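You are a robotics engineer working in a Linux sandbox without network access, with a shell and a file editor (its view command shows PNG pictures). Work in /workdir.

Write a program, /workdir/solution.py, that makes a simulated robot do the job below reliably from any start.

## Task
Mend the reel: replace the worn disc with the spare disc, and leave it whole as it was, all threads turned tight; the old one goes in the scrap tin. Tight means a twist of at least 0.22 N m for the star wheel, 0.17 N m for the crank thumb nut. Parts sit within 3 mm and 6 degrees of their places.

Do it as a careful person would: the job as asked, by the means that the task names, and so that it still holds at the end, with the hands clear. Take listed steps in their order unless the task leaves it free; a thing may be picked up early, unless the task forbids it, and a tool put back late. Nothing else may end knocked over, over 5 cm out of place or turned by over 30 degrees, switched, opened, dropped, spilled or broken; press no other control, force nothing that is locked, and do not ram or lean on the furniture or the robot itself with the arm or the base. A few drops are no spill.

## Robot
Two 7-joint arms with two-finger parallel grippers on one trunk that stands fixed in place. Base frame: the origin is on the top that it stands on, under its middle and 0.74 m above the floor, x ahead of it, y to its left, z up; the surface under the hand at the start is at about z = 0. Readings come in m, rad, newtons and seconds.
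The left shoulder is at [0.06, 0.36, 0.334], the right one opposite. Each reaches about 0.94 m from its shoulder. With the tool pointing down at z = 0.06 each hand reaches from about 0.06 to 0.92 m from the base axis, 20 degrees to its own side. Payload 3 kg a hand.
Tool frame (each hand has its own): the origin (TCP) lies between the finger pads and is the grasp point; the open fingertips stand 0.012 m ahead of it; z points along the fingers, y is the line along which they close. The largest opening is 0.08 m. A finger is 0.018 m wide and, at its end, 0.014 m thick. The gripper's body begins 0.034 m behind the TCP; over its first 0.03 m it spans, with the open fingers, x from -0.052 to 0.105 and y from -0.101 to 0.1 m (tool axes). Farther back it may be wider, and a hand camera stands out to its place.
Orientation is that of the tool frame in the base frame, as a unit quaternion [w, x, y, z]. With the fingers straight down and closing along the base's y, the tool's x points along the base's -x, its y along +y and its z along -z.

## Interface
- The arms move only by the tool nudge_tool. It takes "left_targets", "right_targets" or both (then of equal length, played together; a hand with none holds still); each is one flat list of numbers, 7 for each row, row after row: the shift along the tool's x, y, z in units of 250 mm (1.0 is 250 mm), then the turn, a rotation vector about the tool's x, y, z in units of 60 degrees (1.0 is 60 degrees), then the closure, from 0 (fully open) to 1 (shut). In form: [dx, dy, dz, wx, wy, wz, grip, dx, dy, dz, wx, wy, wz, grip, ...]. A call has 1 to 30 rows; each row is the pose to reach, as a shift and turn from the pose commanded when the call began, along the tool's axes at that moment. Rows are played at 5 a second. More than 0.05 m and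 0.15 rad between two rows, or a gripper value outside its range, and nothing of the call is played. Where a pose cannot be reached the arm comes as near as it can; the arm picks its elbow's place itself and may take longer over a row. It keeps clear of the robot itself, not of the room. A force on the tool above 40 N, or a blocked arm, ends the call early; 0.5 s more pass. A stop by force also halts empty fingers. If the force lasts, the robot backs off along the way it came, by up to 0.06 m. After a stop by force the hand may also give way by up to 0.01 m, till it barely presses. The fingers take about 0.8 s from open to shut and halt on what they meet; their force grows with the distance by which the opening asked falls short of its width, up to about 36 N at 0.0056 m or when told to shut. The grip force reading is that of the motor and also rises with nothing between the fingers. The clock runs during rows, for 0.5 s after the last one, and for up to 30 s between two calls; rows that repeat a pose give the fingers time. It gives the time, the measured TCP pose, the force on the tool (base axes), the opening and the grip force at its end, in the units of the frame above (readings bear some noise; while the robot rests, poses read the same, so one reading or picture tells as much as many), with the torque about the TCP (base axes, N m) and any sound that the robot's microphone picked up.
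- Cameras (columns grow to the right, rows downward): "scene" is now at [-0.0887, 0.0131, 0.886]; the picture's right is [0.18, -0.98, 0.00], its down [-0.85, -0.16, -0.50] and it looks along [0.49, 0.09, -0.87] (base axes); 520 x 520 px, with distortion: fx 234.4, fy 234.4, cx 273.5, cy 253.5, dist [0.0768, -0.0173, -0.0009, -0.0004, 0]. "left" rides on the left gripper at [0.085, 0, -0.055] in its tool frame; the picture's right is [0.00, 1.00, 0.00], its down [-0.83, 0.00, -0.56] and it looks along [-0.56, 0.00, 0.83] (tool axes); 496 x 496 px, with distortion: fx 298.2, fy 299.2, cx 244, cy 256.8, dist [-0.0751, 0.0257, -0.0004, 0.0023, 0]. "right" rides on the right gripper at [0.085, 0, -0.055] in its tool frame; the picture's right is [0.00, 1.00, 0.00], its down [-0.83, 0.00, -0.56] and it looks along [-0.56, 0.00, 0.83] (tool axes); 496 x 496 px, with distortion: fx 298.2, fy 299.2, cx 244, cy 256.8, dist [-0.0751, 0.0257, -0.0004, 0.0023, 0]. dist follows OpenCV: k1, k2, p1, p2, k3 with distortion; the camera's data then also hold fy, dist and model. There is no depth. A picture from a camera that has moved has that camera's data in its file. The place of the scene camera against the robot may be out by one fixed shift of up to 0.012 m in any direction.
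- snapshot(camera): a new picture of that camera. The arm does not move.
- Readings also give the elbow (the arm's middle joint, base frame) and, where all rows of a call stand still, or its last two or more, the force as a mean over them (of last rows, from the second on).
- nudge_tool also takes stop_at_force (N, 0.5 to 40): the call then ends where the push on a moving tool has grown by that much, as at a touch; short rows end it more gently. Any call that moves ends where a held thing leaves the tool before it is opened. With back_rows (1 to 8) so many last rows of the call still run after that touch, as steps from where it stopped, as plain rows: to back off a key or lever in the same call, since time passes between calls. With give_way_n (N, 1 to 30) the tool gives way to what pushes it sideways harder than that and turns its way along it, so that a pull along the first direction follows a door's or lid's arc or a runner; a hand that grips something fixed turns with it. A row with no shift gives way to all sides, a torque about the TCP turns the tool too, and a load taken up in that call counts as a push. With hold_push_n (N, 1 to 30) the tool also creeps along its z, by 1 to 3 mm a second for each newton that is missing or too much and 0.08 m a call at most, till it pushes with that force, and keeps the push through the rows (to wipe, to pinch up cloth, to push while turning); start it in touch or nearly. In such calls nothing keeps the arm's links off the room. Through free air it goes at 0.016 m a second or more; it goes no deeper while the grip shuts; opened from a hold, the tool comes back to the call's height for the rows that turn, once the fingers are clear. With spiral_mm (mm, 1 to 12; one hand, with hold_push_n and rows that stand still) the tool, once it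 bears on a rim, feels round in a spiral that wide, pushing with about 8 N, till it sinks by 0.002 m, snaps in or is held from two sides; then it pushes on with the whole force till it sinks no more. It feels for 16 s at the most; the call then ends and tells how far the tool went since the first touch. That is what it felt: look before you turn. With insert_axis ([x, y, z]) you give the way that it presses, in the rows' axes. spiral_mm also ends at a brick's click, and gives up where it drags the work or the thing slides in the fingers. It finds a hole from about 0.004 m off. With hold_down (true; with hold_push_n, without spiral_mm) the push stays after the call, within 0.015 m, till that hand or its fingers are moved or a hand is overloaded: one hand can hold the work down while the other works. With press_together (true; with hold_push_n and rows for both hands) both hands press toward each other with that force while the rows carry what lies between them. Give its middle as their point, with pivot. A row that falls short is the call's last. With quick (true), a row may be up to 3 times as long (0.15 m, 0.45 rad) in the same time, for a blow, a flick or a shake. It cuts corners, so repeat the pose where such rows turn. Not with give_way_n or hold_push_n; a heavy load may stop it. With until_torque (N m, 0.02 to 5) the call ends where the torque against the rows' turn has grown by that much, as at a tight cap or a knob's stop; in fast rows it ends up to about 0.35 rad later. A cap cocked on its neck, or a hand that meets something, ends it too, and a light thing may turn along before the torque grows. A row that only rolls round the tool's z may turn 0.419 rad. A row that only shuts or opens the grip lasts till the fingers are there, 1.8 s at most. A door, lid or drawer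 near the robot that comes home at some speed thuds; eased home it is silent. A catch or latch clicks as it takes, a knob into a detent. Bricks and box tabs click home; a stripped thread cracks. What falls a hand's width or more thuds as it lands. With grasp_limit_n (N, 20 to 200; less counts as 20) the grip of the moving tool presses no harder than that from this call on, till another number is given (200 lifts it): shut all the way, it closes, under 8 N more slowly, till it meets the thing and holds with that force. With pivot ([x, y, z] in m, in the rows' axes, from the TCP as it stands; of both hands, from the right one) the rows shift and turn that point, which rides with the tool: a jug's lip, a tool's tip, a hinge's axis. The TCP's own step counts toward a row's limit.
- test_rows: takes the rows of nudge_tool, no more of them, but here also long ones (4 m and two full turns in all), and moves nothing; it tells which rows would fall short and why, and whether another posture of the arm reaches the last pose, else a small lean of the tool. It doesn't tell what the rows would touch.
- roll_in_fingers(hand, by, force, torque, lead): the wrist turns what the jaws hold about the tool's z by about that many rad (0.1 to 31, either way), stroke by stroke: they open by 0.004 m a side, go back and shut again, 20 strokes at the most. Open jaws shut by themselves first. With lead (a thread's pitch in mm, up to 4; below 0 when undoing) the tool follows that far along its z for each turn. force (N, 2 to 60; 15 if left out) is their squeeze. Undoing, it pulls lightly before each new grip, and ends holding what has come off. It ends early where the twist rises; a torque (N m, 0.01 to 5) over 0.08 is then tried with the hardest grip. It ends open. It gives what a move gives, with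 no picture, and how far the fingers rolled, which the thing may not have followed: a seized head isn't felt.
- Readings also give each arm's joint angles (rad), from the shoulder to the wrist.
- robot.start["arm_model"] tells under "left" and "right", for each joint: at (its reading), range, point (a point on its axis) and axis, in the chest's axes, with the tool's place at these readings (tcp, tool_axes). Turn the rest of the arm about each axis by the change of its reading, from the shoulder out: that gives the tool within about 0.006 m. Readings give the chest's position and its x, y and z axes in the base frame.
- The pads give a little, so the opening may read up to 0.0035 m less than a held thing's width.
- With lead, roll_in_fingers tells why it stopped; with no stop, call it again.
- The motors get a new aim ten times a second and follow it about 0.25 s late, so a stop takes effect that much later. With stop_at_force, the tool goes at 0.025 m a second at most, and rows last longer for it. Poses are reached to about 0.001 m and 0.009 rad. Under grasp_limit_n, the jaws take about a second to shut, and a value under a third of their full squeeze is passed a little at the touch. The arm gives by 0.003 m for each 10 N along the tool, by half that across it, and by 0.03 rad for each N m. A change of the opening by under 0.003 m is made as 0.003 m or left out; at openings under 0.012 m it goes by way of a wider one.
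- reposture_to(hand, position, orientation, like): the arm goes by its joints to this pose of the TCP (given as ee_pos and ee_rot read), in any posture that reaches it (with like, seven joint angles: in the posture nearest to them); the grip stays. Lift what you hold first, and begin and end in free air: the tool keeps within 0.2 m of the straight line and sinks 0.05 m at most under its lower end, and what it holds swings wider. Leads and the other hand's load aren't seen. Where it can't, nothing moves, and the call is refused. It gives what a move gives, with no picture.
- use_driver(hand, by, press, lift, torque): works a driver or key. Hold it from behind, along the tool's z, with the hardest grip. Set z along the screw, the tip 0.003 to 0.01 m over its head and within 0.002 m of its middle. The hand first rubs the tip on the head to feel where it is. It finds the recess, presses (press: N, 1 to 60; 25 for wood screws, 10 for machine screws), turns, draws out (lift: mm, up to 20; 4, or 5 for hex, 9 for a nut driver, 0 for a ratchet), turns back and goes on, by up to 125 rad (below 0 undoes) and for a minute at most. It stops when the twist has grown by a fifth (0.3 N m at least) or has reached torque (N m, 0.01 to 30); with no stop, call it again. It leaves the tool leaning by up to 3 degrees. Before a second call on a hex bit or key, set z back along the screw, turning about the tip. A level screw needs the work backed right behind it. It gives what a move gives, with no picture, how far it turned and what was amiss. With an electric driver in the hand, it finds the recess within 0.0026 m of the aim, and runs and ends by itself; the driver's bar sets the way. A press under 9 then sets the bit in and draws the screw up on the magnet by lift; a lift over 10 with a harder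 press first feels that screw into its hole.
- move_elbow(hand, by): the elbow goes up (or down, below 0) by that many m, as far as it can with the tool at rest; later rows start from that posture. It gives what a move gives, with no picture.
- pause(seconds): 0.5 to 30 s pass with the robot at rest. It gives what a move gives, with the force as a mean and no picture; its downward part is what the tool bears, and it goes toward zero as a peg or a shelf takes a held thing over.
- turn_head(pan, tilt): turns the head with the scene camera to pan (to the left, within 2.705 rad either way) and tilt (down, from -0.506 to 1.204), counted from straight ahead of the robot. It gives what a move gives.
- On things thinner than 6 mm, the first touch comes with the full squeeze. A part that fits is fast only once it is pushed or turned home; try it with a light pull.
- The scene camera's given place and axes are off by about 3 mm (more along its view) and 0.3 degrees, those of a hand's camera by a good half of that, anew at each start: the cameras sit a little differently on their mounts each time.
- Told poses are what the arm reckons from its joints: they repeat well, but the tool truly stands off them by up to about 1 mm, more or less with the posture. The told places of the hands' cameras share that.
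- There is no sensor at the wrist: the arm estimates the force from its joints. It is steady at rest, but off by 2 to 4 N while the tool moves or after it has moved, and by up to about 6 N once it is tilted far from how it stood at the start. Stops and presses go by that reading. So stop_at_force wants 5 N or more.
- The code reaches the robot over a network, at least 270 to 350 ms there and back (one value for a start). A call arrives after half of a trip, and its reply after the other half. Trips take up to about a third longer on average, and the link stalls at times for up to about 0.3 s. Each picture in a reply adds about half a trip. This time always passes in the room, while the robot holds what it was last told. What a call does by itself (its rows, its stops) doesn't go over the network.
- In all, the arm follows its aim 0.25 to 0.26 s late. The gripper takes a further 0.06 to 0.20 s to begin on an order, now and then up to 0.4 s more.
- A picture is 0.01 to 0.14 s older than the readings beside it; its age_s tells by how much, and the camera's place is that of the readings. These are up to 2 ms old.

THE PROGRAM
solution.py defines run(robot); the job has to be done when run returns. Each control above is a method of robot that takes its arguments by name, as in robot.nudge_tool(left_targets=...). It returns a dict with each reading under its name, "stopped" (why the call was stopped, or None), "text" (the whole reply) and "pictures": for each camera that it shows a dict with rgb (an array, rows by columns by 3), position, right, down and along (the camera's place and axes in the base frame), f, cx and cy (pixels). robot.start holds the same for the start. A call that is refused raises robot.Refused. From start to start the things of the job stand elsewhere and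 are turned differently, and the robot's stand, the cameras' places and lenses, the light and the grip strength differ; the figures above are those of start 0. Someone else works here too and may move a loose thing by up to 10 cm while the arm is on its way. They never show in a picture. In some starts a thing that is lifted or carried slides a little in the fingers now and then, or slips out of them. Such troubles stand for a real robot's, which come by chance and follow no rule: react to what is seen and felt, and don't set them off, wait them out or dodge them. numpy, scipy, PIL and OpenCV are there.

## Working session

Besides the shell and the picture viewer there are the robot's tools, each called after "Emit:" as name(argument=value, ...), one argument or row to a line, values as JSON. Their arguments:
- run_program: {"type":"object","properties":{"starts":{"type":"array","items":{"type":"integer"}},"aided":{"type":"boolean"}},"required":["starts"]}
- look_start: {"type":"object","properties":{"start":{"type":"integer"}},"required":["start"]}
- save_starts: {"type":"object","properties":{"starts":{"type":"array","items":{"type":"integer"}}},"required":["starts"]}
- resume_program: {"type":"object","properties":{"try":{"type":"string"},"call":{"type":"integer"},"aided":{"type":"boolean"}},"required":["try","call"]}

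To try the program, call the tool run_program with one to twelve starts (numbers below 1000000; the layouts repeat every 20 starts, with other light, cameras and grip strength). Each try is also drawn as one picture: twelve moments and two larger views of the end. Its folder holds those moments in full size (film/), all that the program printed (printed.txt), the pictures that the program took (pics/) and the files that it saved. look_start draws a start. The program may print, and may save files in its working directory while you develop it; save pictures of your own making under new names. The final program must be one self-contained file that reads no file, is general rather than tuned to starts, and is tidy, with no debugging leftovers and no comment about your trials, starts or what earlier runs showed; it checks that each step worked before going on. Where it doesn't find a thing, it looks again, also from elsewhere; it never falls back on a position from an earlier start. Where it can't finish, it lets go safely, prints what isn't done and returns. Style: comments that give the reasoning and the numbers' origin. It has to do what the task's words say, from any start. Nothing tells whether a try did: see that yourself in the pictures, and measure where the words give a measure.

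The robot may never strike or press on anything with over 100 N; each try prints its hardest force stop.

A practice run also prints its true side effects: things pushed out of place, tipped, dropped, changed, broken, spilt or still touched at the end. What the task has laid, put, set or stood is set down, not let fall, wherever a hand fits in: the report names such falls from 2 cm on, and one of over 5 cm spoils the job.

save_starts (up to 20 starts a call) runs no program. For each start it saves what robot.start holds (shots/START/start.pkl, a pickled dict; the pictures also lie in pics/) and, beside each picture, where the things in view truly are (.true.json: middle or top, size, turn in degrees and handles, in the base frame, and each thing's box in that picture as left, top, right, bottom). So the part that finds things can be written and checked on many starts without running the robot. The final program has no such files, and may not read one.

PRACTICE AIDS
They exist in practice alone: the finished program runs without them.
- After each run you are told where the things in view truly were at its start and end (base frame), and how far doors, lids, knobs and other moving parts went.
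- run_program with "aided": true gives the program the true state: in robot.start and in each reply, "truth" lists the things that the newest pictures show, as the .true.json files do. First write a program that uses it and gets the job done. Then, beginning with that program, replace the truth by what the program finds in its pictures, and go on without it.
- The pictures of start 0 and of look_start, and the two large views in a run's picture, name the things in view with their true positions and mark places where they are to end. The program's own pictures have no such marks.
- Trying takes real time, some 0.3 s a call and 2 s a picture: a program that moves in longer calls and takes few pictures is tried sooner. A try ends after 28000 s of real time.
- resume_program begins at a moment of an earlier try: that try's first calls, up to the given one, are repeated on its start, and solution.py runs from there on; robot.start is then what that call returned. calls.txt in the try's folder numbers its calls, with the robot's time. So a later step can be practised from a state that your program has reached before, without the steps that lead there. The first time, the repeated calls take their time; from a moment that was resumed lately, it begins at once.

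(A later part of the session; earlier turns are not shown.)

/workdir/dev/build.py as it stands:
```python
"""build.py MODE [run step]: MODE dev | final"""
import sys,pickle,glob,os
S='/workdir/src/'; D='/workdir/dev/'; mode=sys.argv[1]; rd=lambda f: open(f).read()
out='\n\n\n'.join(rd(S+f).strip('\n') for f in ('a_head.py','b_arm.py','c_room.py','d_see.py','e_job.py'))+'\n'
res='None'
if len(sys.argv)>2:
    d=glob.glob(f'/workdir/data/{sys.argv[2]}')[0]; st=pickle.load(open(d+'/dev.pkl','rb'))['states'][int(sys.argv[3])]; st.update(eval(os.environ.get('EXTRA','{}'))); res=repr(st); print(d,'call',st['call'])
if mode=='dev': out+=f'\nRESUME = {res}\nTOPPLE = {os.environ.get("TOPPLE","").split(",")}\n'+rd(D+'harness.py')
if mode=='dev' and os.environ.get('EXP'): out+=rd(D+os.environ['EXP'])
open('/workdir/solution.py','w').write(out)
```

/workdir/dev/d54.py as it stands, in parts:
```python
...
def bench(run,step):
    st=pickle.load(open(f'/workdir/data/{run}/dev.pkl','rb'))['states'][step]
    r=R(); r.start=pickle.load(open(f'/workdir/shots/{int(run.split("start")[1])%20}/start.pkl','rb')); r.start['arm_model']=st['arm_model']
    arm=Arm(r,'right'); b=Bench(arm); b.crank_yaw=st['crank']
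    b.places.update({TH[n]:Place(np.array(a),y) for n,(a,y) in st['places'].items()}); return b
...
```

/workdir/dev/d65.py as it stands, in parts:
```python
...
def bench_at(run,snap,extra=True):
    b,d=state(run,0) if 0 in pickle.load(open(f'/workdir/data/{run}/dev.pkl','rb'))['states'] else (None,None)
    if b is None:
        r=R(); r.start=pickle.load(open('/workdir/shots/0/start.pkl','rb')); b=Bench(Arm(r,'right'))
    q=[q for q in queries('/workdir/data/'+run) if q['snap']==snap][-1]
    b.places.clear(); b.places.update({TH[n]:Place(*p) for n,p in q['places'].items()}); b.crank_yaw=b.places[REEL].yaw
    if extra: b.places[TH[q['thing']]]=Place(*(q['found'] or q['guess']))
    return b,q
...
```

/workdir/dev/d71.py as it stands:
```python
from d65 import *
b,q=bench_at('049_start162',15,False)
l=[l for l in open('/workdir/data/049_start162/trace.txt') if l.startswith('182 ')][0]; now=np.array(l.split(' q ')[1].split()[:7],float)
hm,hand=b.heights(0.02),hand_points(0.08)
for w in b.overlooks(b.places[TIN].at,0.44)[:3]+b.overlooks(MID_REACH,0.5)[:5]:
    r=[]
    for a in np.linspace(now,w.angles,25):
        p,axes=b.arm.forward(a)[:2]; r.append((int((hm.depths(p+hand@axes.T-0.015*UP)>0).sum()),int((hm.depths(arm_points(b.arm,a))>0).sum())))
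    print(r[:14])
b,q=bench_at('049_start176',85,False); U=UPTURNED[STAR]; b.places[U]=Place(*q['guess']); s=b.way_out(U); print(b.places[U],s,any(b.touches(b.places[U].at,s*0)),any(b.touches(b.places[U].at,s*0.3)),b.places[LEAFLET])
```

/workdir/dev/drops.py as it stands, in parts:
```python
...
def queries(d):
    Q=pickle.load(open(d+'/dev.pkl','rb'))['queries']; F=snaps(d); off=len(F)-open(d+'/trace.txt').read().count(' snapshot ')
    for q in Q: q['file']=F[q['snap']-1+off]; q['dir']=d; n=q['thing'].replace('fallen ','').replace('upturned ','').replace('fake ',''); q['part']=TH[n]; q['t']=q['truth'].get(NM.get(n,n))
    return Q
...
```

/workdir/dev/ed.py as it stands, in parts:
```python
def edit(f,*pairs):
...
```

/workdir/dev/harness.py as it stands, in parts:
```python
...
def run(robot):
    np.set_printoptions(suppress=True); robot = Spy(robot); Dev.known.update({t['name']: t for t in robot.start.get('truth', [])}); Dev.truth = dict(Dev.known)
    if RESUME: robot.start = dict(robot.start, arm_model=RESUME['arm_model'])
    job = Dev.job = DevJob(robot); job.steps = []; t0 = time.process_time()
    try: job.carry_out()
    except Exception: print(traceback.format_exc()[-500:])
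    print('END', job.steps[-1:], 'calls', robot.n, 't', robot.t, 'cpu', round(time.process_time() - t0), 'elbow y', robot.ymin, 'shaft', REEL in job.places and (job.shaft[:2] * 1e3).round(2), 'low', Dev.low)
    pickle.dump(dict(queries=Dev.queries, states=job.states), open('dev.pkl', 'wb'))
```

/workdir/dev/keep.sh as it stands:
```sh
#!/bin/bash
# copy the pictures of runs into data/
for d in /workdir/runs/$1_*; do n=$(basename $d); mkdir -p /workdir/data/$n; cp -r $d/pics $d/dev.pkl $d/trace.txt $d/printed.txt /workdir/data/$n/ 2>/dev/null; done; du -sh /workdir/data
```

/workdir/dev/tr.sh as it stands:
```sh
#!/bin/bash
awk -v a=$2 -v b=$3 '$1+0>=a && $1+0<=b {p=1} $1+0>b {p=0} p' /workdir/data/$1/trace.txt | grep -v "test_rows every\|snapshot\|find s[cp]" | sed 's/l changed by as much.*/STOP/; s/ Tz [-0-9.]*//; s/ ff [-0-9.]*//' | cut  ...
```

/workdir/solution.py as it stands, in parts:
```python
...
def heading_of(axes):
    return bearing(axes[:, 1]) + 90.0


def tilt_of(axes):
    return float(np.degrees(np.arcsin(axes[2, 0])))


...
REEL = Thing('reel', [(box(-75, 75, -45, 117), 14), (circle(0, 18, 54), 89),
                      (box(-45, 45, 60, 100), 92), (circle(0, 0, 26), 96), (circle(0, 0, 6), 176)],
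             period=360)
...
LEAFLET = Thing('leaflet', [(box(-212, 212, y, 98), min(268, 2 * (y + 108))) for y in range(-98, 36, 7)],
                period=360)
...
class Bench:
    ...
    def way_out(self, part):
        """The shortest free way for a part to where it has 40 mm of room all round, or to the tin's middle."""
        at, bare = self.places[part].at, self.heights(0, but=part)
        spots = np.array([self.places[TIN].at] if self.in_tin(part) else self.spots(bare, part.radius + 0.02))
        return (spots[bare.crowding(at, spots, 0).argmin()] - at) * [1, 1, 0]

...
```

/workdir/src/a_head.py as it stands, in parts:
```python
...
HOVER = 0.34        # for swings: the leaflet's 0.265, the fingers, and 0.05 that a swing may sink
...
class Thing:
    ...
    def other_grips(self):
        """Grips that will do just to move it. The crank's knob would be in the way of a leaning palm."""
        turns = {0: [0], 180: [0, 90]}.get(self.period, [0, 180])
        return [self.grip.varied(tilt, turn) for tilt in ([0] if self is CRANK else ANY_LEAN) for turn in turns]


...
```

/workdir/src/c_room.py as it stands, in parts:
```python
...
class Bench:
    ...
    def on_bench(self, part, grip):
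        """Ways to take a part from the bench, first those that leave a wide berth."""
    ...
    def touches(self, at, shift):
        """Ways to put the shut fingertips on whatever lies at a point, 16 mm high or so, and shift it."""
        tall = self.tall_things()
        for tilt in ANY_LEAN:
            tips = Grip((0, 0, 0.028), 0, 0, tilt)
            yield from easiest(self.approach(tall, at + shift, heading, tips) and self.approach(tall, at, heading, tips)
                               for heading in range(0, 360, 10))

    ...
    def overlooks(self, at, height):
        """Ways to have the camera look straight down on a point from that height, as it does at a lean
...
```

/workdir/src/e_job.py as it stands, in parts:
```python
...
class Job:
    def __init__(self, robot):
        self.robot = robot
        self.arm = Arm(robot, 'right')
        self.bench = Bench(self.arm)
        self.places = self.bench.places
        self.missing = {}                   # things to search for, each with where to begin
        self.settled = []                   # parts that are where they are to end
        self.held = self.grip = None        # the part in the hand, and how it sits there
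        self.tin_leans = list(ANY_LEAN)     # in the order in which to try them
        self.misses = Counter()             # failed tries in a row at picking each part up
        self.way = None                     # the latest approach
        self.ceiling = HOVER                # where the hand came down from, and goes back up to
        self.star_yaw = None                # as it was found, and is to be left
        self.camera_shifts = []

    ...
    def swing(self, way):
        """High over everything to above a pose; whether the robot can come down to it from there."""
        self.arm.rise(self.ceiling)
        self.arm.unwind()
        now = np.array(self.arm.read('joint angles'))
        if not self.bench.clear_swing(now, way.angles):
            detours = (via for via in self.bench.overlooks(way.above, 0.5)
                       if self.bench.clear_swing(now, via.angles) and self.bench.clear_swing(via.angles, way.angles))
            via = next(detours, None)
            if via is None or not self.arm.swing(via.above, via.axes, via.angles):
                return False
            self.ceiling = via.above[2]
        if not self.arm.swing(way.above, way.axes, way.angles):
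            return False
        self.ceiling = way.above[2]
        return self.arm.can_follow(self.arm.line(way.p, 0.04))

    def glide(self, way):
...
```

```bash
cd /workdir/dev && cat >> d71.py <<'E'
print(any(b.touches(b.places[U].at,s)),[any(b.on_bench(U,g)) for g in U.other_grips()])
E
python d71.py | tail -1; ./tr.sh 049_start176 592 602; python - <<'E'
from ed import edit
edit('e_job.py',
('''            detours = (via for via in self.bench.overlooks(way.above, 0.5)
''','''            detours = (via for via in self.bench.overlooks(way.above, 0.5) + self.passed[:-3:-1]
'''),
('''            self.ceiling = via.above[2]
''','''            self.ceiling = via.above[2]
            self.passed.append(via)
'''),
('''        self.ceiling = way.above[2]
        return self.arm.can_follow''','''        self.ceiling = way.above[2]
        self.passed.append(way)
        return self.arm.can_follow'''),
('''        self.ceiling = HOVER    ''','''        self.passed = []                    # the swings so far; back along them is a way out of a corner
        self.ceiling = HOVER    '''))
E
```

```text
True [False, False, False, False, False, False, False, False, False, False, False, False]
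592 t1558 go_over/swing/rise/move p 391.4 78.8 340.4 h -60.1 F 1.4 -1.9 0.3 w 75.6 q 1.06 0.19 0.04 1.81 -0.49 1.50 -0.87  
593 t1560 way_up/look_from/go_over/swing/swing p 401.4 26.6 339.9 h 240.1 F 1.0 -0.3 1.3 w 75.6 q 0.91 -0.10 -0.06 2.17 -0.00 1.07 -0.20  
595 t1562 way_up/way_up/look_from/move p 401.4 26.6 102.5 h 240.0 F 0.4 -1.3 0.3 w 75.6  
    way up upturned star wheel [0.41, 0.54] snap 85 tilt 180
597 t1568 go_over/swing/rise/move p 401.0 26.3 340.0 h 240.0 F 1.0 -0.4 2.0 w 75.6 q 0.84 -0.10 0.01 2.17 0.00 1.07 -0.20  
598 t1571 grip_on_reel/go_to_reel/go_over/swing/swing p 302.5 149.3 339.9 h -29.9 F 2.1 -1.2 0.7 w 75.6 q 0.97 0.04 0.16 2.00 -0.01 1.10 -1.49  
600 t1573 <lambda>/remove/grip_on_reel/move p 302.9 149.4 220.4 h -30.1 F 0.6 -0.2 0.9 w 75.6  
601 t1575 <lambda>/remove/grip_on_reel/jaws p 302.8 149.3 220.5 h -30.1 F 0.6 -0.1 1.0 w 32.4  
602 t1579 remove/grip_on_reel/feel p 302.7 149.3 148.5 h -30.1 F 0.6 -1.7 1.4 w 32.4  
```

```bash
cd /workdir/dev && sed -i 's/traceback.format_exc()\[-500:\]/traceback.format_exc(limit=-3)[:700]/' harness.py && TOPPLE=stats python build.py dev; python lint.py
```

```text
undefined experiment in mend
attr? __dict__ 1850
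```

Emit:
run_program(
  starts=[163,167,168,170,172,174,176],
  aided=true,
)

```text
start 163: the program ran to its end; ended at 2319 s after 999 calls; force stops 1, the hardest at 40 N; side effects: none; picture: runs/050_start163/film.png
truly, at the start (base frame, m): spare disc middle [0.207, -0.069, 0.005], turned 92.0 degrees; drag cover middle [0.352, 0.1, 0.115], turned -90.0 degrees; reel crank middle [0.352, 0.087, 0.18], turned -90.0 degrees; star wheel middle [0.352, 0.098, 0.154], turned -90.0 degrees; crank thumb nut middle [0.352, 0.1, 0.177], turned -90.0 degrees; troll scrap top [0.406, -0.123, 0.004], turned -111.0 degrees; leaflet middle [0.619, -0.011, 0.133], turned -99.0 degrees
truly, at the end (base frame, m): spare disc middle [0.207, -0.069, 0.005], turned 92.0 degrees; drag cover middle [0.352, 0.1, 0.115], turned -90.0 degrees; spacer sleeve middle [0.358, 0.08, 0.132], turned 43.0 degrees; reel crank middle [0.39, 0.272, 0.019], turned -140.0 degrees; star wheel middle [0.239, 0.162, 0.006], turned 90.0 degrees; crank thumb nut middle [0.518, -0.357, 0.008], turned 91.0 degrees; troll scrap top [0.406, -0.123, 0.004], turned -111.0 degrees; leaflet middle [0.619, -0.011, 0.133], turned -99.0 degrees; scrap tin middle [0.406, -0.123, 0.014], turned -111.0 degrees
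shaft [352.09 100.68   0.  ] crank -90.0 {'spare disc': 'err [0.2 0.  0. ] 0.0 tilt 0'}
OK  thumb nut c144 s27 [-43. -39. 214.] ([2.0, -104.0, 12.0], 87) ['stand']
BAD thumb nut c232 s63 [114.  13. 225.] ([111.0, -30.0, 8.0], 180) ['stand', 'stand', 'se is now the measured one', 'stand', 'ay of the fallen thumb nut', 'ay of the fallen thumb nut', 'stand', 'mb nut is not where it was', 'stand', 'mb nut is not where it was', 'stand']
OK  crank c444 s85 [-27.   5. 204.] ([-136.0, 13.0, 11.0], 94) ['stand', ' crank is not where it was', 'stand']
OK  crank c549 s92 [-160.   30.   85.] ([-147.0, 21.0, 19.0], 0) []
  REFUSED reposture_to it found no way there; nothing moved
  REFUSED reposture_to it found no way there; nothing moved
  REFUSED reposture_to it found no way there; nothing moved
OK  crank c576 s101 [-138.   28.  125.] ([-138.0, 22.0, 19.0], 0) [' to be drawn into the open']
OK  star wheel c688 s124 [ -7. -49. 204.] ([-68.0, -96.0, 6.0], 180) ['stand']
OK  star wheel c786 s133 [-23. -56. 204.] ([1.0, -113.0, 6.0], 0) []
OK  sleeve c838 s142 [128.  46. 156.] ([126.0, 48.0, 8.0], 0) []
BAD sleeve c870 s168 [ 17.   5. 205.] ([20.0, 6.0, 132.0], 0) ['eeve is nowhere to be seen', 'eeve is nowhere to be seen']
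Traceback (most recent call last):
  File "solution.py", line 1743, in carry_out
    self.mend()
    ~~~~~~~~~^^
  File "solution.py", line 1886, in mend
    for k in range(2 if part is CRANK else 1): ok = ok and job.trial(part, lambda: (job.offer(job.headings(part)), park()))
                                                           ~~~~~~~~~^^^^^^^^^^^^^^^^^^^^^^^^^^^^^^^^^^^^^^^^^^^^^^^^^^^^^^^
  File "solution.py", line 1877, in trial
    if now and c[2] > 0.07: raise KeyError('on the reel')
                            ^^^^^^^^^^^^^^^^^^^^^^^^^^^^^
KeyError: 'on the reel'

END [] calls 996 t 2317.9 cpu 840 elbow y -0.4281 shaft [352.1   99.98] low {'leaflet': 0.66, 'thumb nut': 0.35, 'crank': 0.33, 'scrap tin': 0.47, 'spare disc': 0.55, 'fallen thumb nut': 0.25, 'bore of the upturned nut': 0.55, 'upturned thumb nut': 0.38, 'fallen crank': 0.45, 'star wheel': 0.31, 'upturned star wheel': 0.39, 'sleeve': 0.57}

start 167: the program ran to its end; ended at 3103 s after 1360 calls; force stops 0; side effects: none; picture: runs/050_start167/film.png
truly, at the start (base frame, m): spare disc middle [0.272, 0.026, 0.005], turned 23.0 degrees; drag cover middle [0.352, 0.1, 0.115], turned -90.0 degrees; reel crank middle [0.352, 0.087, 0.18], turned -90.0 degrees; star wheel middle [0.352, 0.098, 0.154], turned -90.0 degrees; crank thumb nut middle [0.352, 0.1, 0.177], turned -90.0 degrees; troll scrap top [0.256, -0.161, 0.004], turned -147.0 degrees; leaflet middle [0.62, 0.01, 0.133], turned -75.0 degrees
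truly, at the end (base frame, m): spare disc middle [0.272, 0.026, 0.005], turned 23.0 degrees; pressure plate middle [0.62, -0.36, 0.008], turned 16.0 degrees; drag cover middle [0.54, -0.32, 0.018], turned -41.0 degrees; spacer sleeve middle [0.461, -0.181, 0.008], turned -38.0 degrees; reel crank middle [0.474, -0.271, 0.019], turned -120.0 degrees; star wheel middle [0.253, -0.096, 0.02], turned -137.0 degrees; crank thumb nut middle [0.453, -0.007, 0.008], turned -83.0 degrees; worn disc middle [0.679, -0.3, 0.005], turned -63.0 degrees; troll scrap top [0.257, -0.166, 0.004], turned -150.0 degrees; leaflet middle [0.62, 0.01, 0.133], turned -75.0 degrees
shaft [352.08  99.89   0.  ] crank -90.1 {'spare disc': 'err [ 0.4 -0.1  0. ] -0.0 tilt 0'}
OK  thumb nut c144 s30 [161. 127.  98.] ([158.0, 116.0, 8.0], 180) ['stand', 'stand']
BAD thumb nut c247 s34 [136.  16. 166.] ([108.0, 100.0, 8.0], 0) ['annot get at the thumb nut']
OK  crank c278 s56 [ 36.   5. 204.] ([123.0, 21.0, 11.0], 94) ['stand', ' to be drawn into the open', 'stand', 'he way of the fallen crank', 'stand']
OK  crank c390 s74 [ 19.   5. 203.] ([222.0, 51.0, 11.0], 94) ['stand', 't something over the crank']
OK  crank c480 s83 [ 90.  13. 188.] ([126.0, 12.0, 25.0], 7) [' to be drawn into the open']
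OK  star wheel c592 s93 [404. 169.  59.] ([405.0, 165.0, 6.0], 0) []
BAD star wheel c624 s121 [ 15.   2. 203.] ([195.0, -101.0, 20.0], 41) ['heel is nowhere to be seen', 'heel is nowhere to be seen']
OK  sleeve c734 s128 [152.  27.  60.] ([146.0, 26.0, 8.0], 0) []
OK  sleeve c763 s154 [ 86.   5. 159.] ([98.0, -11.0, 8.0], 90) ['stand', ' to be drawn into the open', 'stand', ' to be drawn into the open', 'stand', ' to be drawn into the open', 'stand']
OK  cover c937 s180 [265.  35.  62.] ([185.0, 20.0, 27.0], 90) ['stand', 'stand']
OK  cover c1055 s193 [172.  29. 126.] ([226.0, 65.0, 18.0], 0) ['stand', ' cover is not where it was']
  SLIP 1185 [ 0.622 -0.361  0.056] nudge_tool
OK  pressure plate c1132 s215 [237. 141. 186.] ([231.0, 134.0, 8.0], 0) ['slipped out of the fingers']
OK  pressure plate c1220 s227 [391. 234. 236.] ([388.0, 233.0, 8.0], 0) []
OK  worn disc c1292 s236 [167.  55.  60.] ([157.0, 45.0, 5.0], 0) []
OK  worn disc c1323 s243 [ 87.  16. 194.] ([100.0, 10.0, 5.0], 0) []
The reel is mended, and the worn disc is in the tin.
END [] calls 1360 t 3102.6 cpu 1232 elbow y -0.495 shaft [351.74 100.18] low {'leaflet': 0.66, 'thumb nut': 0.33, 'crank': 0.2, 'scrap tin': 0.46, 'spare disc': 0.51, 'bore of the upturned nut': 0.85, 'upturned thumb nut': 0.55, 'fallen thumb nut': 0.47, 'fallen crank': 0.37, 'star wheel': 0.4, 'sleeve': 0.37, 'fallen sleeve': 0.32, 'cover': 0.55, 'upturned cover': 0.29, 'fallen cover': 0.39, 'pressure plate': 0.42, 'worn disc': 0.55}

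start 168: the program ran to its end; ended at 1444 s after 599 calls; force stops 0; side effects: none; picture: runs/050_start168/film.png
truly, at the start (base frame, m): spare disc middle [0.304, -0.159, 0.005], turned 125.0 degrees; drag cover middle [0.302, 0.15, 0.115], turned -90.0 degrees; reel crank middle [0.302, 0.137, 0.18], turned -90.0 degrees; star wheel middle [0.302, 0.148, 0.154], turned -90.0 degrees; crank thumb nut middle [0.302, 0.15, 0.177], turned -90.0 degrees; troll scrap top [0.31, -0.026, 0.004], turned 117.0 degrees; leaflet middle [0.559, 0.063, 0.133], turned -88.0 degrees
truly, at the end (base frame, m): drag cover middle [0.302, 0.15, 0.115], turned -90.0 degrees; reel crank middle [0.268, 0.069, 0.016], turned 14.0 degrees; star wheel middle [0.443, -0.32, 0.006], turned -65.0 degrees; crank thumb nut middle [0.48, -0.241, 0.008], turned -84.0 degrees; troll scrap top [0.309, -0.026, 0.004], turned 118.0 degrees
shaft [302.31 150.87   0.  ] crank -90.0 {'spare disc': 'err [-0.4 -0.4  0. ] 0.0 tilt 0'}
OK  thumb nut c144 s17 [393. 171. 170.] ([400.0, 173.0, 8.0], 0) []
OK  thumb nut c178 s28 [135.  85. 179.] ([143.0, 99.0, 8.0], 0) []
OK  crank c250 s41 [294. 108. 154.] ([294.0, 103.0, 19.0], 0) [' to be drawn into the open']
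BAD crank c305 s45 [ 32.  19. 203.] ([81.0, -35.0, 16.0], 88) ['stand', 'ot get at the fallen crank']
OK  star wheel c376 s67 [203.  77.  84.] ([239.0, 89.0, 6.0], 180) ['stand']
OK  star wheel c472 s92 [ 76.  52. 162.] None ['stand', ' to be drawn into the open', 'stand']
  SLIP 596 [ 0.471 -0.319  0.058] nudge_tool
Stopped, as a part slipped out of the fingers. Not in place: worn disc, spare disc, pressure plate, cover, sleeve, star wheel, crank, thumb nut.
END [] calls 599 t 1444.0 cpu 520 elbow y -0.423 shaft [301.94 150.19] low {'leaflet': 0.53, 'thumb nut': 0.36, 'crank': 0.44, 'scrap tin': 0.5, 'spare disc': 0.63, 'star wheel': 0.32, 'upturned star wheel': 0.4}

start 170: the program ran to its end; ended at 2291 s after 1030 calls; force stops 0; side effects: none; picture: runs/050_start170/film.png
truly, at the start (base frame, m): spare disc middle [0.258, -0.078, 0.005], turned 153.0 degrees; drag cover middle [0.352, 0.1, 0.115], turned -90.0 degrees; reel crank middle [0.352, 0.087, 0.18], turned -90.0 degrees; star wheel middle [0.352, 0.098, 0.154], turned -90.0 degrees; crank thumb nut middle [0.352, 0.1, 0.177], turned -90.0 degrees; troll scrap top [0.387, -0.055, 0.004], turned 122.0 degrees; leaflet middle [0.62, 0.169, 0.133], turned -94.0 degrees
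truly, at the end (base frame, m): spare disc middle [0.258, -0.078, 0.005], turned 153.0 degrees; pressure plate middle [0.351, 0.101, 0.113], turned -90.0 degrees; drag cover middle [0.345, 0.092, 0.154], turned 139.0 degrees; reel crank middle [0.452, -0.007, 0.026], turned -51.0 degrees; star wheel middle [0.559, -0.122, 0.006], turned -118.0 degrees; crank thumb nut middle [0.259, 0.2, 0.008], turned -164.0 degrees; troll scrap top [0.388, -0.058, 0.004], turned 122.0 degrees
shaft [352.23 101.09   0.  ] crank -89.7 {'spare disc': 'err [ 1.  -0.4  0. ] 0.0 tilt 0'}
OK  thumb nut c144 s30 [-86. -78. 149.] ([-77.0, -73.0, 8.0], 180) ['stand', 'stand']
OK  thumb nut c250 s47 [251. 145. 169.] ([382.0, 247.0, 12.0], 90) ['stand']
  REFUSED reposture_to it found no way there; nothing moved
  REFUSED reposture_to it found no way there; nothing moved
  REFUSED reposture_to it found no way there; nothing moved
OK  crank c357 s56 [232. 166. 114.] ([242.0, 167.0, 19.0], 0) []
BAD crank c387 s60 [ 81.  71. 147.] ([109.0, 99.0, 26.0], 10) ['nd cannot get at the crank']
OK  star wheel c458 s78 [171. 141. 210.] ([211.0, 308.0, 6.0], 180) ['stand']
OK  star wheel c532 s113 [ 32.   6. 203.] ([89.0, -16.0, 12.0], 163) ['stand', ' to be drawn into the open', 'stand', ' to be drawn into the open', 'stand', ' to be drawn into the open', 'stand']
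BAD sleeve c734 s119 [ 34.  20. 206.] ([88.0, 59.0, 8.0], 90) ['stand', 't get at the fallen sleeve']
OK  cover c764 s158 [-14. -75. 192.] ([301.0, 73.0, 18.0], 180) ['stand', 'stand', ' cover is not where it was', 'stand', 'stand']
BAD cover c941 s184 [ -2.  -1. 208.] ([8.0, -7.0, 154.0], 65) ['over is nowhere to be seen', 'over is nowhere to be seen']
Traceback (most recent call last):
  File "solution.py", line 1743, in carry_out
    self.mend()
    ~~~~~~~~~^^
  File "solution.py", line 1886, in mend
    for k in range(2 if part is CRANK else 1): ok = ok and job.trial(part, lambda: (job.offer(job.headings(part)), park()))
                                                           ~~~~~~~~~^^^^^^^^^^^^^^^^^^^^^^^^^^^^^^^^^^^^^^^^^^^^^^^^^^^^^^^
  File "solution.py", line 1877, in trial
    if now and c[2] > 0.07: raise KeyError('on the reel')
                            ^^^^^^^^^^^^^^^^^^^^^^^^^^^^^
KeyError: 'on the reel'

END [] calls 1027 t 2290.4 cpu 657 elbow y -0.467 shaft [351.98 100.01] low {'leaflet': 0.73, 'thumb nut': 0.33, 'crank': 0.43, 'scrap tin': 0.51, 'spare disc': 0.58, 'bore of the upturned nut': 0.84, 'upturned thumb nut': 0.42, 'fallen thumb nut': 0.46, 'star wheel': 0.36, 'upturned star wheel': 0.38, 'sleeve': 0.6, 'cover': 0.58, 'upturned cover': 0.25, 'fallen cover': 0.39}

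start 172: the program ran to its end; ended at 1636 s after 542 calls; force stops 0; side effects: none; picture: runs/050_start172/film.png
truly, at the start (base frame, m): spare disc middle [0.414, 0.0, 0.005], turned -119.0 degrees; drag cover middle [0.352, 0.2, 0.115], turned -90.0 degrees; reel crank middle [0.352, 0.187, 0.18], turned -90.0 degrees; star wheel middle [0.352, 0.198, 0.154], turned -90.0 degrees; crank thumb nut middle [0.352, 0.2, 0.177], turned -90.0 degrees; troll scrap top [0.247, -0.135, 0.004], turned -29.0 degrees; leaflet middle [0.622, 0.323, 0.133], turned -97.0 degrees
truly, at the end (base frame, m): spare disc middle [0.42, -0.022, 0.005], turned -127.0 degrees; drag cover middle [0.352, 0.2, 0.115], turned -90.0 degrees; reel crank middle [0.59, -0.008, 0.019], turned -140.0 degrees; star wheel middle [0.35, 0.2, 0.162], turned 169.0 degrees; crank thumb nut middle [0.259, 0.21, 0.008], turned 101.0 degrees; troll scrap top [0.247, -0.135, 0.004], turned -29.0 degrees
shaft [352.52 200.81   0.  ] crank -90.1 {'spare disc': 'err [ 1.1 -0.3  0. ] -0.0 tilt 0'}
BAD thumb nut c146 s14 [  35. -109.  179.] ([-10.0, -93.0, 8.0], 0) ['annot get at the thumb nut']
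OK  crank c177 s41 [120.  87.  98.] ([134.0, 45.0, 11.0], 94) ['stand', ' to be drawn into the open', 'stand', ' to be drawn into the open', 'stand', ' to be drawn into the open', 'stand']
OK  crank c323 s48 [199. 187.  58.] ([216.0, 187.0, 19.0], 0) []
OK  crank c353 s58 [112.  81. 119.] ([129.0, 75.0, 19.0], 0) [' to be drawn into the open']
BAD star wheel c466 s85 [ 12. -16. 204.] ([-0.0, -2.0, 162.0], 0) ['heel is nowhere to be seen', 'heel is nowhere to be seen']
Traceback (most recent call last):
  File "solution.py", line 1743, in carry_out
    self.mend()
    ~~~~~~~~~^^
  File "solution.py", line 1885, in mend
    ok = job.trial(part, lambda: (job.remove(part), park()))
  File "solution.py", line 1877, in trial
    if now and c[2] > 0.07: raise KeyError('on the reel')
                            ^^^^^^^^^^^^^^^^^^^^^^^^^^^^^
KeyError: 'on the reel'

END [] calls 542 t 1634.5 cpu 1129 elbow y -0.389 shaft [352.25 199.95] low {'leaflet': 0.68, 'thumb nut': 0.35, 'crank': 0.43, 'scrap tin': 0.51, 'spare disc': 0.38, 'fallen crank': 0.38, 'star wheel': 0.49}

start 174: the program ran to its end; ended at 1934 s after 861 calls; force stops 0; side effects: none; picture: runs/050_start174/film.png
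truly, at the start (base frame, m): spare disc middle [0.745, 0.009, 0.005], turned -89.0 degrees; drag cover middle [0.55, 0.002, 0.115], turned 0.0 degrees; spacer sleeve middle [0.55, 0.002, 0.141], turned 0.0 degrees; reel crank middle [0.563, 0.002, 0.18], turned 0.0 degrees; star wheel middle [0.552, 0.002, 0.154], turned 0.0 degrees; crank thumb nut middle [0.55, 0.002, 0.177], turned 0.0 degrees; troll scrap top [0.879, -0.131, 0.004], turned 176.0 degrees; leaflet middle [0.546, 0.27, 0.133], turned -7.0 degrees
truly, at the end (base frame, m): spare disc middle [0.745, 0.009, 0.005], turned -89.0 degrees; pressure plate middle [0.416, -0.196, 0.021], turned 12.0 degrees; drag cover middle [0.56, -0.279, 0.018], turned 56.0 degrees; spacer sleeve middle [0.557, -0.053, 0.008], turned -87.0 degrees; reel crank middle [0.488, -0.224, 0.019], turned -160.0 degrees; star wheel middle [0.438, -0.161, 0.006], turned -138.0 degrees; crank thumb nut middle [0.499, -0.1, 0.008], turned -179.0 degrees; worn disc middle [0.64, -0.24, 0.005], turned 82.0 degrees; troll scrap top [0.879, -0.131, 0.004], turned 176.0 degrees; scrap tin middle [0.879, -0.131, 0.014], turned 176.0 degrees
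shaft [549.16   2.05   0.  ] crank -0.2 {'spare disc': 'err [0.7 0.9 0. ] -0.0 tilt 0'}
OK  thumb nut c146 s21 [ -9. -85. 186.] ([5.0, -77.0, 8.0], 0) []
OK  thumb nut c200 s28 [ -11. -102.  127.] ([-18.0, -101.0, 8.0], 0) []
OK  crank c251 s41 [  49. -142.  140.] ([63.0, -137.0, 19.0], 0) [' to be drawn into the open']
OK  crank c306 s48 [  58. -146.  140.] ([77.0, -157.0, 19.0], 0) []
OK  crank c336 s55 [  56. -143.  140.] ([71.0, -156.0, 19.0], 0) []
OK  star wheel c428 s66 [-116. -156.   59.] ([-105.0, -157.0, 6.0], 0) []
OK  star wheel c463 s74 [-37.  -6. 203.] ([-130.0, -69.0, 6.0], 0) []
OK  sleeve c515 s83 [   8. -262.   60.] ([6.0, -261.0, 8.0], 0) []
BAD sleeve c547 s87 [ 10. -52. 202.] ([6.0, -55.0, 8.0], 0) ['d cannot get at the sleeve']
OK  cover c576 s96 [  66. -160.  126.] ([49.0, -165.0, 18.0], 0) []
OK  cover c611 s104 [  50. -168.   62.] ([45.0, -177.0, 18.0], 0) []
OK  pressure plate c663 s114 [  59. -137.  148.] ([59.0, -129.0, 8.0], 0) []
BAD pressure plate c698 s140 [  9. -21. 205.] ([-135.0, -197.0, 21.0], 90) ['late is nowhere to be seen', 'late is nowhere to be seen']
OK  worn disc c794 s148 [  89. -240.   61.] ([85.0, -237.0, 5.0], 0) []
OK  worn disc c824 s155 [  65. -159.  126.] ([64.0, -163.0, 5.0], 0) []
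The reel is mended, and the worn disc is in the tin.
END [] calls 861 t 1933.6 cpu 660 elbow y -0.4288 shaft [550.4    1.87] low {'leaflet': 0.7, 'thumb nut': 0.35, 'crank': 0.44, 'scrap tin': 0.48, 'spare disc': 0.34, 'star wheel': 0.32, 'sleeve': 0.55, 'cover': 0.56, 'pressure plate': 0.64, 'worn disc': 0.52}

start 176: the program ran to its end; ended at 464 s after 221 calls; force stops 0; side effects: none; picture: runs/050_start176/film.png
truly, at the start (base frame, m): spare disc middle [0.276, 0.002, 0.005], turned -100.0 degrees; drag cover middle [0.302, 0.15, 0.115], turned -90.0 degrees; reel crank middle [0.302, 0.137, 0.18], turned -90.0 degrees; star wheel middle [0.302, 0.148, 0.154], turned -90.0 degrees; crank thumb nut middle [0.302, 0.15, 0.177], turned -90.0 degrees; troll scrap top [0.409, -0.123, 0.004], turned -114.0 degrees; leaflet middle [0.521, 0.271, 0.133], turned -87.0 degrees
truly, at the end (base frame, m): spare disc middle [0.276, 0.002, 0.005], turned -100.0 degrees; drag cover middle [0.302, 0.15, 0.115], turned -90.0 degrees; reel crank middle [0.302, 0.137, 0.18], turned -90.0 degrees; star wheel middle [0.302, 0.148, 0.154], turned -90.0 degrees; crank thumb nut middle [0.533, -0.046, 0.012], turned -63.0 degrees; troll scrap top [0.409, -0.123, 0.004], turned -113.0 degrees; scrap tin middle [0.409, -0.123, 0.014], turned -113.0 degrees; leaflet middle [0.521, 0.271, 0.133], turned -87.0 degrees
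shaft [302.57 150.25   0.  ] crank -90.3 {'spare disc': 'err [ 0.7 -1.3  0. ] -0.0 tilt 0'}
OK  thumb nut c144 s17 [236. 224.  60.] ([275.0, 257.0, 8.0], 0) []
OK  thumb nut c179 s24 [ 78.  41. 228.] ([179.0, 20.0, 8.0], 0) []
Stopped, as the thumb nut is not where it was. Not in place: worn disc, spare disc, pressure plate, cover, sleeve, star wheel, crank, thumb nut.
END [] calls 221 t 463.5 cpu 57 elbow y -0.3901 shaft [302.65 149.27] low {'leaflet': 0.67, 'thumb nut': 0.34, 'crank': 0.47, 'scrap tin': 0.47, 'spare disc': 0.52}
```

```bash
cd /workdir; dev/keep.sh 050; cp dev/final_046.py solution.py; cd dev; cat > d72.py <<'E'
from d65 import *
from itertools import islice
for run,snap in (('050_start167',34),('050_start168',45),('050_start170',60),('050_start170',119),('050_start172',14),('050_start174',87),('049_start176',85)):
    Q=[q for q in queries('/workdir/data/'+run) if q['snap']<=snap and q['kind']=='any' and q['found']]; b,q=bench_at(run,Q[-1]['snap']); part=TH[q['thing']]; at=b.places[part].at; s=b.way_out(part)
    print(run,part.name,at,s,{t.name:p.at for t,p in b.places.items() if t in (LEAFLET,REEL)})
    for k in (0,0.3,1): print('   ',k,[(round(heading_of(w.axes)),round(tilt_of(w.axes)),round(float(w.ease),1),float(w.above[2])) for w in islice(b.touches(at,s*k),6)])
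E
python d72.py; ./tr.sh 050_start176 205 221; ./tr.sh 050_start163 250 330 | grep -v "look_from\|rise/move"
```

```text
2.0G	/workdir/data
    find thumb nut snap 22 score 0.72 moved [ 0.1 -0.5] 0.0 err [ 0.2 -1.3  0. ] -0.0 tilt 0
206 t434 trial/get/pick_up/steer p 323.8 -31.8 50.4 h -39.9 F 0.0 -0.9 0.9 w 32.6  
207 t437 trial/get/pick_up/feel p 323.0 -31.1 15.1 h -39.9 F 0.3 -0.5 1.0 w 32.6  
    find thumb nut snap 23 score 0.56 moved [0.  0.3] 0.0 err [ 0.2 -1.1  0. ] -0.0 tilt 0
209 t439 get/pick_up/close_on/jaws p 323.1 -31.1 15.3 h -39.9 F 0.4 -0.4 1.0 w 24.0  
    find thumb nut snap 24 score 0.60 moved [-0.2  0. ] 0.0 err [-0.1 -1.1 -0. ] 0.0 tilt 0
211 t441 trial/get/pick_up/move p 323.1 -31.6 55.4 h -39.9 F 1.5 -0.9 1.2 w 24.0  
213 t447 set_down/go_over/glide/glide p 560.7 -40.0 178.2 h -60.0 F 0.7 -0.8 1.7 w 24.0  
214 t448 set_down/go_over/glide/glide/swing p 560.6 -40.0 178.2 h -60.0 F 0.7 -0.8 1.8 w 24.0 q 0.76 0.34 -0.20 2.05 0.09 0.76 -1.59  
215 t450 <lambda>/set_down/move p 560.3 -40.5 59.9 h -60.0 F -0.4 -1.4 1.5 w 24.0  
216 t454 <lambda>/set_down/lower/touch_down p 560.5 -40.2 15.4 h -60.1 F 2.0 -1.0 2.3 w 24.0 STOP
217 t455 <lambda>/set_down/let_go/jaws p 560.4 -40.2 15.4 h -60.1 F 2.1 -1.2 2.3 w 33.1  
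218 t457 <lambda>/set_down/move p 559.7 -40.2 65.4 h -60.1 F 1.5 -1.1 1.0 w 33.1  
    find thumb nut snap 25 score 0.10 moved [-13.8   9.7] 0.0 err [13.7 15.5  5. ] 0.0 tilt 87
    find thumb nut snap 25 score 0.10 moved [-13.8   9.7] 0.0 err [13.7 15.5  5. ] 0.0 tilt 87
220 t461 give_up/get_clear/feel p 559.9 -40.0 125.3 h -60.0 F 0.1 -2.2 1.1 w 33.1  
221 t464 rise/move p 560.0 -40.0 339.9 h -60.0 F 0.7 -0.4 1.2 w 33.1 q 0.68 0.13 -0.11 1.88 0.01 1.13 -1.53  

    find bore of the upturned nut snap 31 score 0.55 moved [-0.3  0.3] 0.0 err [-0.3 -0.4  0. ] -0.0 tilt 180
    way up upturned thumb nut [0.55] snap 31 tilt 180
254 t521 get/pick_up/go_over/swing/swing p 323.6 -12.5 339.6 h 119.7 F 0.8 -1.3 -0.3 w 32.6 q 0.73 -0.40 0.02 2.52 0.64 0.99 1.45  
256 t522 stand_up/get/pick_up/jaws p 323.9 -12.6 339.6 h 120.0 F 0.9 -1.3 -0.4 w 38.7  
257 t525 stand_up/get/pick_up/move p 323.6 -12.9 66.4 h 120.0 F 0.3 -1.3 -0.6 w 38.7  
    find upturned thumb nut snap 32 score 0.56 moved [ 0.5 -0.2] 0.0 err [ 0.5 -0.8  0. ] -0.0 tilt 180
259 t527 stand_up/get/pick_up/steer p 324.5 -13.1 51.5 h 120.0 F 0.1 -0.4 -0.1 w 38.7  
260 t529 stand_up/get/pick_up/feel p 324.6 -13.3 16.2 h 120.1 F 0.1 -0.6 0.4 w 38.7  
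    find upturned thumb nut snap 33 score 0.40 moved [-0.1 -0.3] 0.0 err [ 0.4 -1.1  0. ] -0.0 tilt 180
262 t531 get/pick_up/close_on/jaws p 324.4 -13.3 16.4 h 120.1 F 0.1 -0.5 0.4 w 23.2  
    find upturned thumb nut snap 34 score 0.44 moved [-0.7 -0.3] 0.0 err [ 0.  -0.3  0. ] 0.0 tilt 180
264 t533 stand_up/get/pick_up/move p 324.2 -13.1 56.3 h 120.1 F 0.1 -0.9 -0.7 w 23.2  
266 t541 set_down/go_over/glide/glide p 401.8 -300.6 61.3 h 160.0 F 0.9 0.4 1.2 w 23.2  
267 t542 set_down/go_over/glide/glide/swing p 401.7 -300.5 61.3 h 160.0 F 0.8 0.5 1.2 w 23.4 q 0.47 0.27 -0.35 2.54 0.41 0.87 0.10  
268 t543 stand_up/get/set_down/move p 401.7 -300.5 61.3 h 160.0 F 1.0 0.4 1.1 w 23.4  
269 t547 get/set_down/lower/touch_down p 401.8 -300.2 16.3 h 160.0 F 0.2 -1.2 1.7 w 23.4 STOP
270 t548 get/set_down/let_go/jaws p 401.9 -300.1 16.2 h 160.0 F 0.0 -1.2 1.6 w 39.4  
271 t550 stand_up/get/set_down/move p 401.6 -300.6 66.2 h 160.0 F -0.4 -0.9 0.4 w 39.4  
    find upturned thumb nut snap 35 score 0.53 moved [-0.4 -0.6] 0.0 err [-0.  -0.3  0. ] 0.0 tilt 180
274 t559 get/pick_up/go_over/swing/swing p 401.1 -300.2 340.4 h 9.7 F -0.6 -0.8 1.3 w 39.4 q 0.17 -0.34 0.00 2.36 0.00 1.56 -3.14  
276 t561 stand_up/get/pick_up/jaws p 401.1 -300.2 340.4 h 9.7 F -0.4 -0.8 1.2 w 39.4  
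277 t563 stand_up/get/pick_up/move p 401.3 -299.7 65.6 h 10.2 F -0.5 0.4 0.5 w 39.4  
    find upturned thumb nut snap 36 score 0.57 moved [-1.4  0.3] 0.0 err [-1.5 -0.   0. ] 0.0 tilt 180
279 t565 stand_up/get/pick_up/steer p 399.5 -299.8 50.6 h 10.2 F 0.1 0.8 0.5 w 39.4  
280 t568 stand_up/get/pick_up/feel p 399.3 -300.0 15.6 h 10.2 F 0.9 -1.3 0.2 w 39.4  
    find upturned thumb nut snap 37 score 0.38 moved [-2.6 -1.4] 0.0 err [-4.1 -1.4  0. ] 0.0 tilt 180
282 t570 get/pick_up/close_on/jaws p 399.2 -300.0 15.7 h 10.2 F 0.9 -1.3 -0.1 w 24.2  
    find upturned thumb nut snap 38 score 0.45 moved [-2.8 -0.4] 0.0 err [-4.9 -0.6  0. ] 0.0 tilt 180
284 t572 stand_up/get/pick_up/move p 399.9 -299.9 55.9 h 10.2 F -0.6 0.1 -0.2 w 24.2  
286 t582 stand_up/go_over/glide/glide p 402.0 -300.8 64.4 h 167.7 F 0.5 -1.4 1.0 w 24.2  
287 t583 stand_up/go_over/glide/glide p 402.2 -301.3 63.6 h 159.7 F 0.6 -0.9 0.7 w 24.2  
288 t584 stand_up/go_over/glide/glide/swing p 402.3 -301.1 63.7 h 159.9 F 0.6 -0.9 0.7 w 24.2 q 0.65 0.47 -0.59 2.34 0.54 1.26 -0.04  
289 t585 trial/stand_up/move p 402.2 -301.0 66.8 h 159.9 F 0.6 -0.9 0.6 w 24.2  
290 t589 trial/stand_up/feel p 402.4 -300.2 15.9 h 159.9 F 0.5 -0.9 2.4 w 24.2 STOP
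291 t590 trial/stand_up/let_go/jaws p 402.4 -300.2 15.9 h 159.9 F 0.3 -0.9 2.3 w 39.0  
292 t594 trial/stand_up/feel p 401.9 -300.7 66.0 h 159.9 F 0.5 -1.5 0.0 w 39.0  
    likeliest fallen thumb nut snap 40 z 0.30 [[0.45, 0.17], [0.69, 0.29], [0.39, 0.13]] [-0.84 -0.17] err [ 0.7 -0.5  5. ] 78.3 tilt 85
    likeliest fallen thumb nut snap 41 z 0.20 [[0.4], [0.62], [0.29]] [-0.82 -0.23] err [ 1.8 -0.8  5. ] -100.9 tilt 85
307 t620 get/pick_up/go_over/swing/swing p 407.8 -299.7 340.3 h 160.9 F 0.7 -1.4 1.2 w 39.0 q 0.08 -0.12 -0.07 2.19 0.25 1.82 0.32  
309 t622 stand_up/get/pick_up/jaws p 407.7 -299.6 340.1 h 161.2 F 0.7 -1.3 1.0 w 39.0  
310 t624 stand_up/get/pick_up/move p 408.1 -299.6 66.0 h 161.2 F -0.1 -0.2 0.8 w 39.0  
    find fallen thumb nut snap 42 score 0.60 moved [0.2 0. ] -2.7 err [ 2.  -0.8  5. ] -103.7 tilt 85
312 t626 stand_up/get/pick_up/steer p 408.3 -299.5 51.1 h 158.4 F -0.5 -0.9 1.5 w 39.0  
313 t629 stand_up/get/pick_up/feel p 407.9 -299.2 15.9 h 158.2 F 0.8 -1.1 0.9 w 39.0  
    find fallen thumb nut snap 43 score 0.47 moved [ 0.8 -0.5] 3.1 err [ 2.8 -1.3  5. ] -100.6 tilt 85
315 t630 get/pick_up/close_on/jaws p 407.9 -299.3 16.2 h 158.4 F 0.8 -0.9 0.9 w 23.8  
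    find fallen thumb nut snap 44 score 0.50 moved [ 1.  -0.6] 0.9 err [ 1.9 -1.2  5. ] -100.8 tilt 85
317 t632 stand_up/get/pick_up/move p 407.7 -299.6 56.0 h 158.4 F -0.3 -1.1 1.0 w 23.8  
319 t642 stand_up/go_over/glide/glide p 401.5 -300.4 60.0 h 0.0 F 0.3 -0.9 -0.9 w 23.8  
320 t642 stand_up/go_over/glide/glide p 401.4 -300.5 59.9 h -0.2 F 0.2 -0.9 -1.0 w 23.8  
321 t644 stand_up/go_over/glide/glide/swing p 401.4 -300.5 59.9 h -0.2 F 0.2 -1.1 -0.9 w 23.8 q -0.56 0.30 0.66 2.58 -0.20 0.77 -2.85  
322 t645 trial/stand_up/move p 401.5 -300.5 66.7 h -0.2 F -0.4 -1.2 -0.8 w 23.8  
323 t648 trial/stand_up/feel p 401.8 -300.0 15.2 h -0.2 F -0.4 -1.0 2.1 w 23.8  
324 t650 trial/stand_up/let_go/jaws p 402.0 -299.5 15.2 h -0.2 F -0.5 -2.0 -0.1 w 31.8 ol passed its limit at 40 N (the readings are from after the stop); the commanded pose i
TROUBLE the arm was stopped in row 1 (right hand): the force on the tool passed its limit at 40 N (the readings are from after the stop); the commanded pose is now the measure
325 t651 recover/get_clear/let_go/jaws p 402.1 -300.1 15.1 h -0.2 F -0.8 -1.8 0.5 w 39.7  
326 t655 trial/recover/get_clear/feel p 401.4 -300.0 74.5 h -0.2 F -0.1 -0.4 0.0 w 39.7  
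    find fallen thumb nut snap 45 score 0.54 moved [18.1  4.8] -31.2 err [-1.8  4.8  8.2] -55.4 tilt 180
Traceback (most recent call last):
  File "/workdir/dev/d72.py", line 4, in <module>
    Q=[q for q in queries('/workdir/data/'+run) if q['snap']<=snap and q['kind']=='any' and q['found']]; b,q=bench_at(run,Q[-1]['snap']); part=TH[q['thing']]; at=b.places[part].at; s=b.way_out(part)
                  ~~~~~~~^^^^^^^^^^^^^^^^^^^^^^
  File "/workdir/dev/drops.py", line 7, in queries
    for q in Q: q['file']=F[q['snap']-1+off]; q['dir']=d; n=q['thing'].replace('fallen ','').replace('upturned ','').replace('fake ',''); q['part']=TH[n]; q['t']=q['truth'].get(NM.get(n,n))
                                                                                                                                                    ~~^^^
KeyError: 'bore of the nut'
```

```bash
cd /workdir; ls; ls src dev | head -150; wc -l src/*; diff -rq src src_046
```

```text
data
dev
pics
runs
shots
solution.py
src
src_031
src_033
src_036
src_037
src_039
src_040
src_046
start0
tab.py
dev:
build.py
cam.py
d45.py
d54.py
d55.py
d56.py
d57.py
d58.py
d59.py
d60.py
d61.py
d62.py
d63.py
d64.py
d65.py
d66.py
d67.py
d68.py
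d69.py
d70.py
d71.py
d72.py
drops.py
ds.py
e1.py
e10.py
e11.py
e12.py
e13.py
e14.py
e15.py
e16.py
e17.py
e18.py
e19.py
e2.py
e20.py
e21.py
e3.py
e4.py
e5.py
e6.py
e7.py
e8.py
e9.py
ed.py
final_046.py
harness.py
keep.sh
lib0.py
lib1.py
lint.py
mkexp.py
mont.py
plan_test.py
road_test.py
shifts.pkl
slides.py
st.py
stub.py
t1.py
t18.py
t2.py
t3.py
t4.py
t_arm.py
t_over.py
tq.py
tq2.py
tr.sh
v1.py
v10.py
v11.py
v12.py
v13.py
v14.py
v15.py
v16.py
v17.py
v18.py
v2.py
v3.py
v4.py
v5.py
v6.py
v7.py
v8.py
v9.py
vlib.py
ways.pkl
x1.py
x2.py

src:
a_head.py
b_arm.py
c_room.py
d_see.py
e_job.py
  183 src/a_head.py
  196 src/b_arm.py
  305 src/c_room.py
  336 src/d_see.py
  733 src/e_job.py
 1753 total
Files src/a_head.py and src_046/a_head.py differ
Files src/b_arm.py and src_046/b_arm.py differ
Files src/c_room.py and src_046/c_room.py differ
Files src/d_see.py and src_046/d_see.py differ
Files src/e_job.py and src_046/e_job.py differ
```

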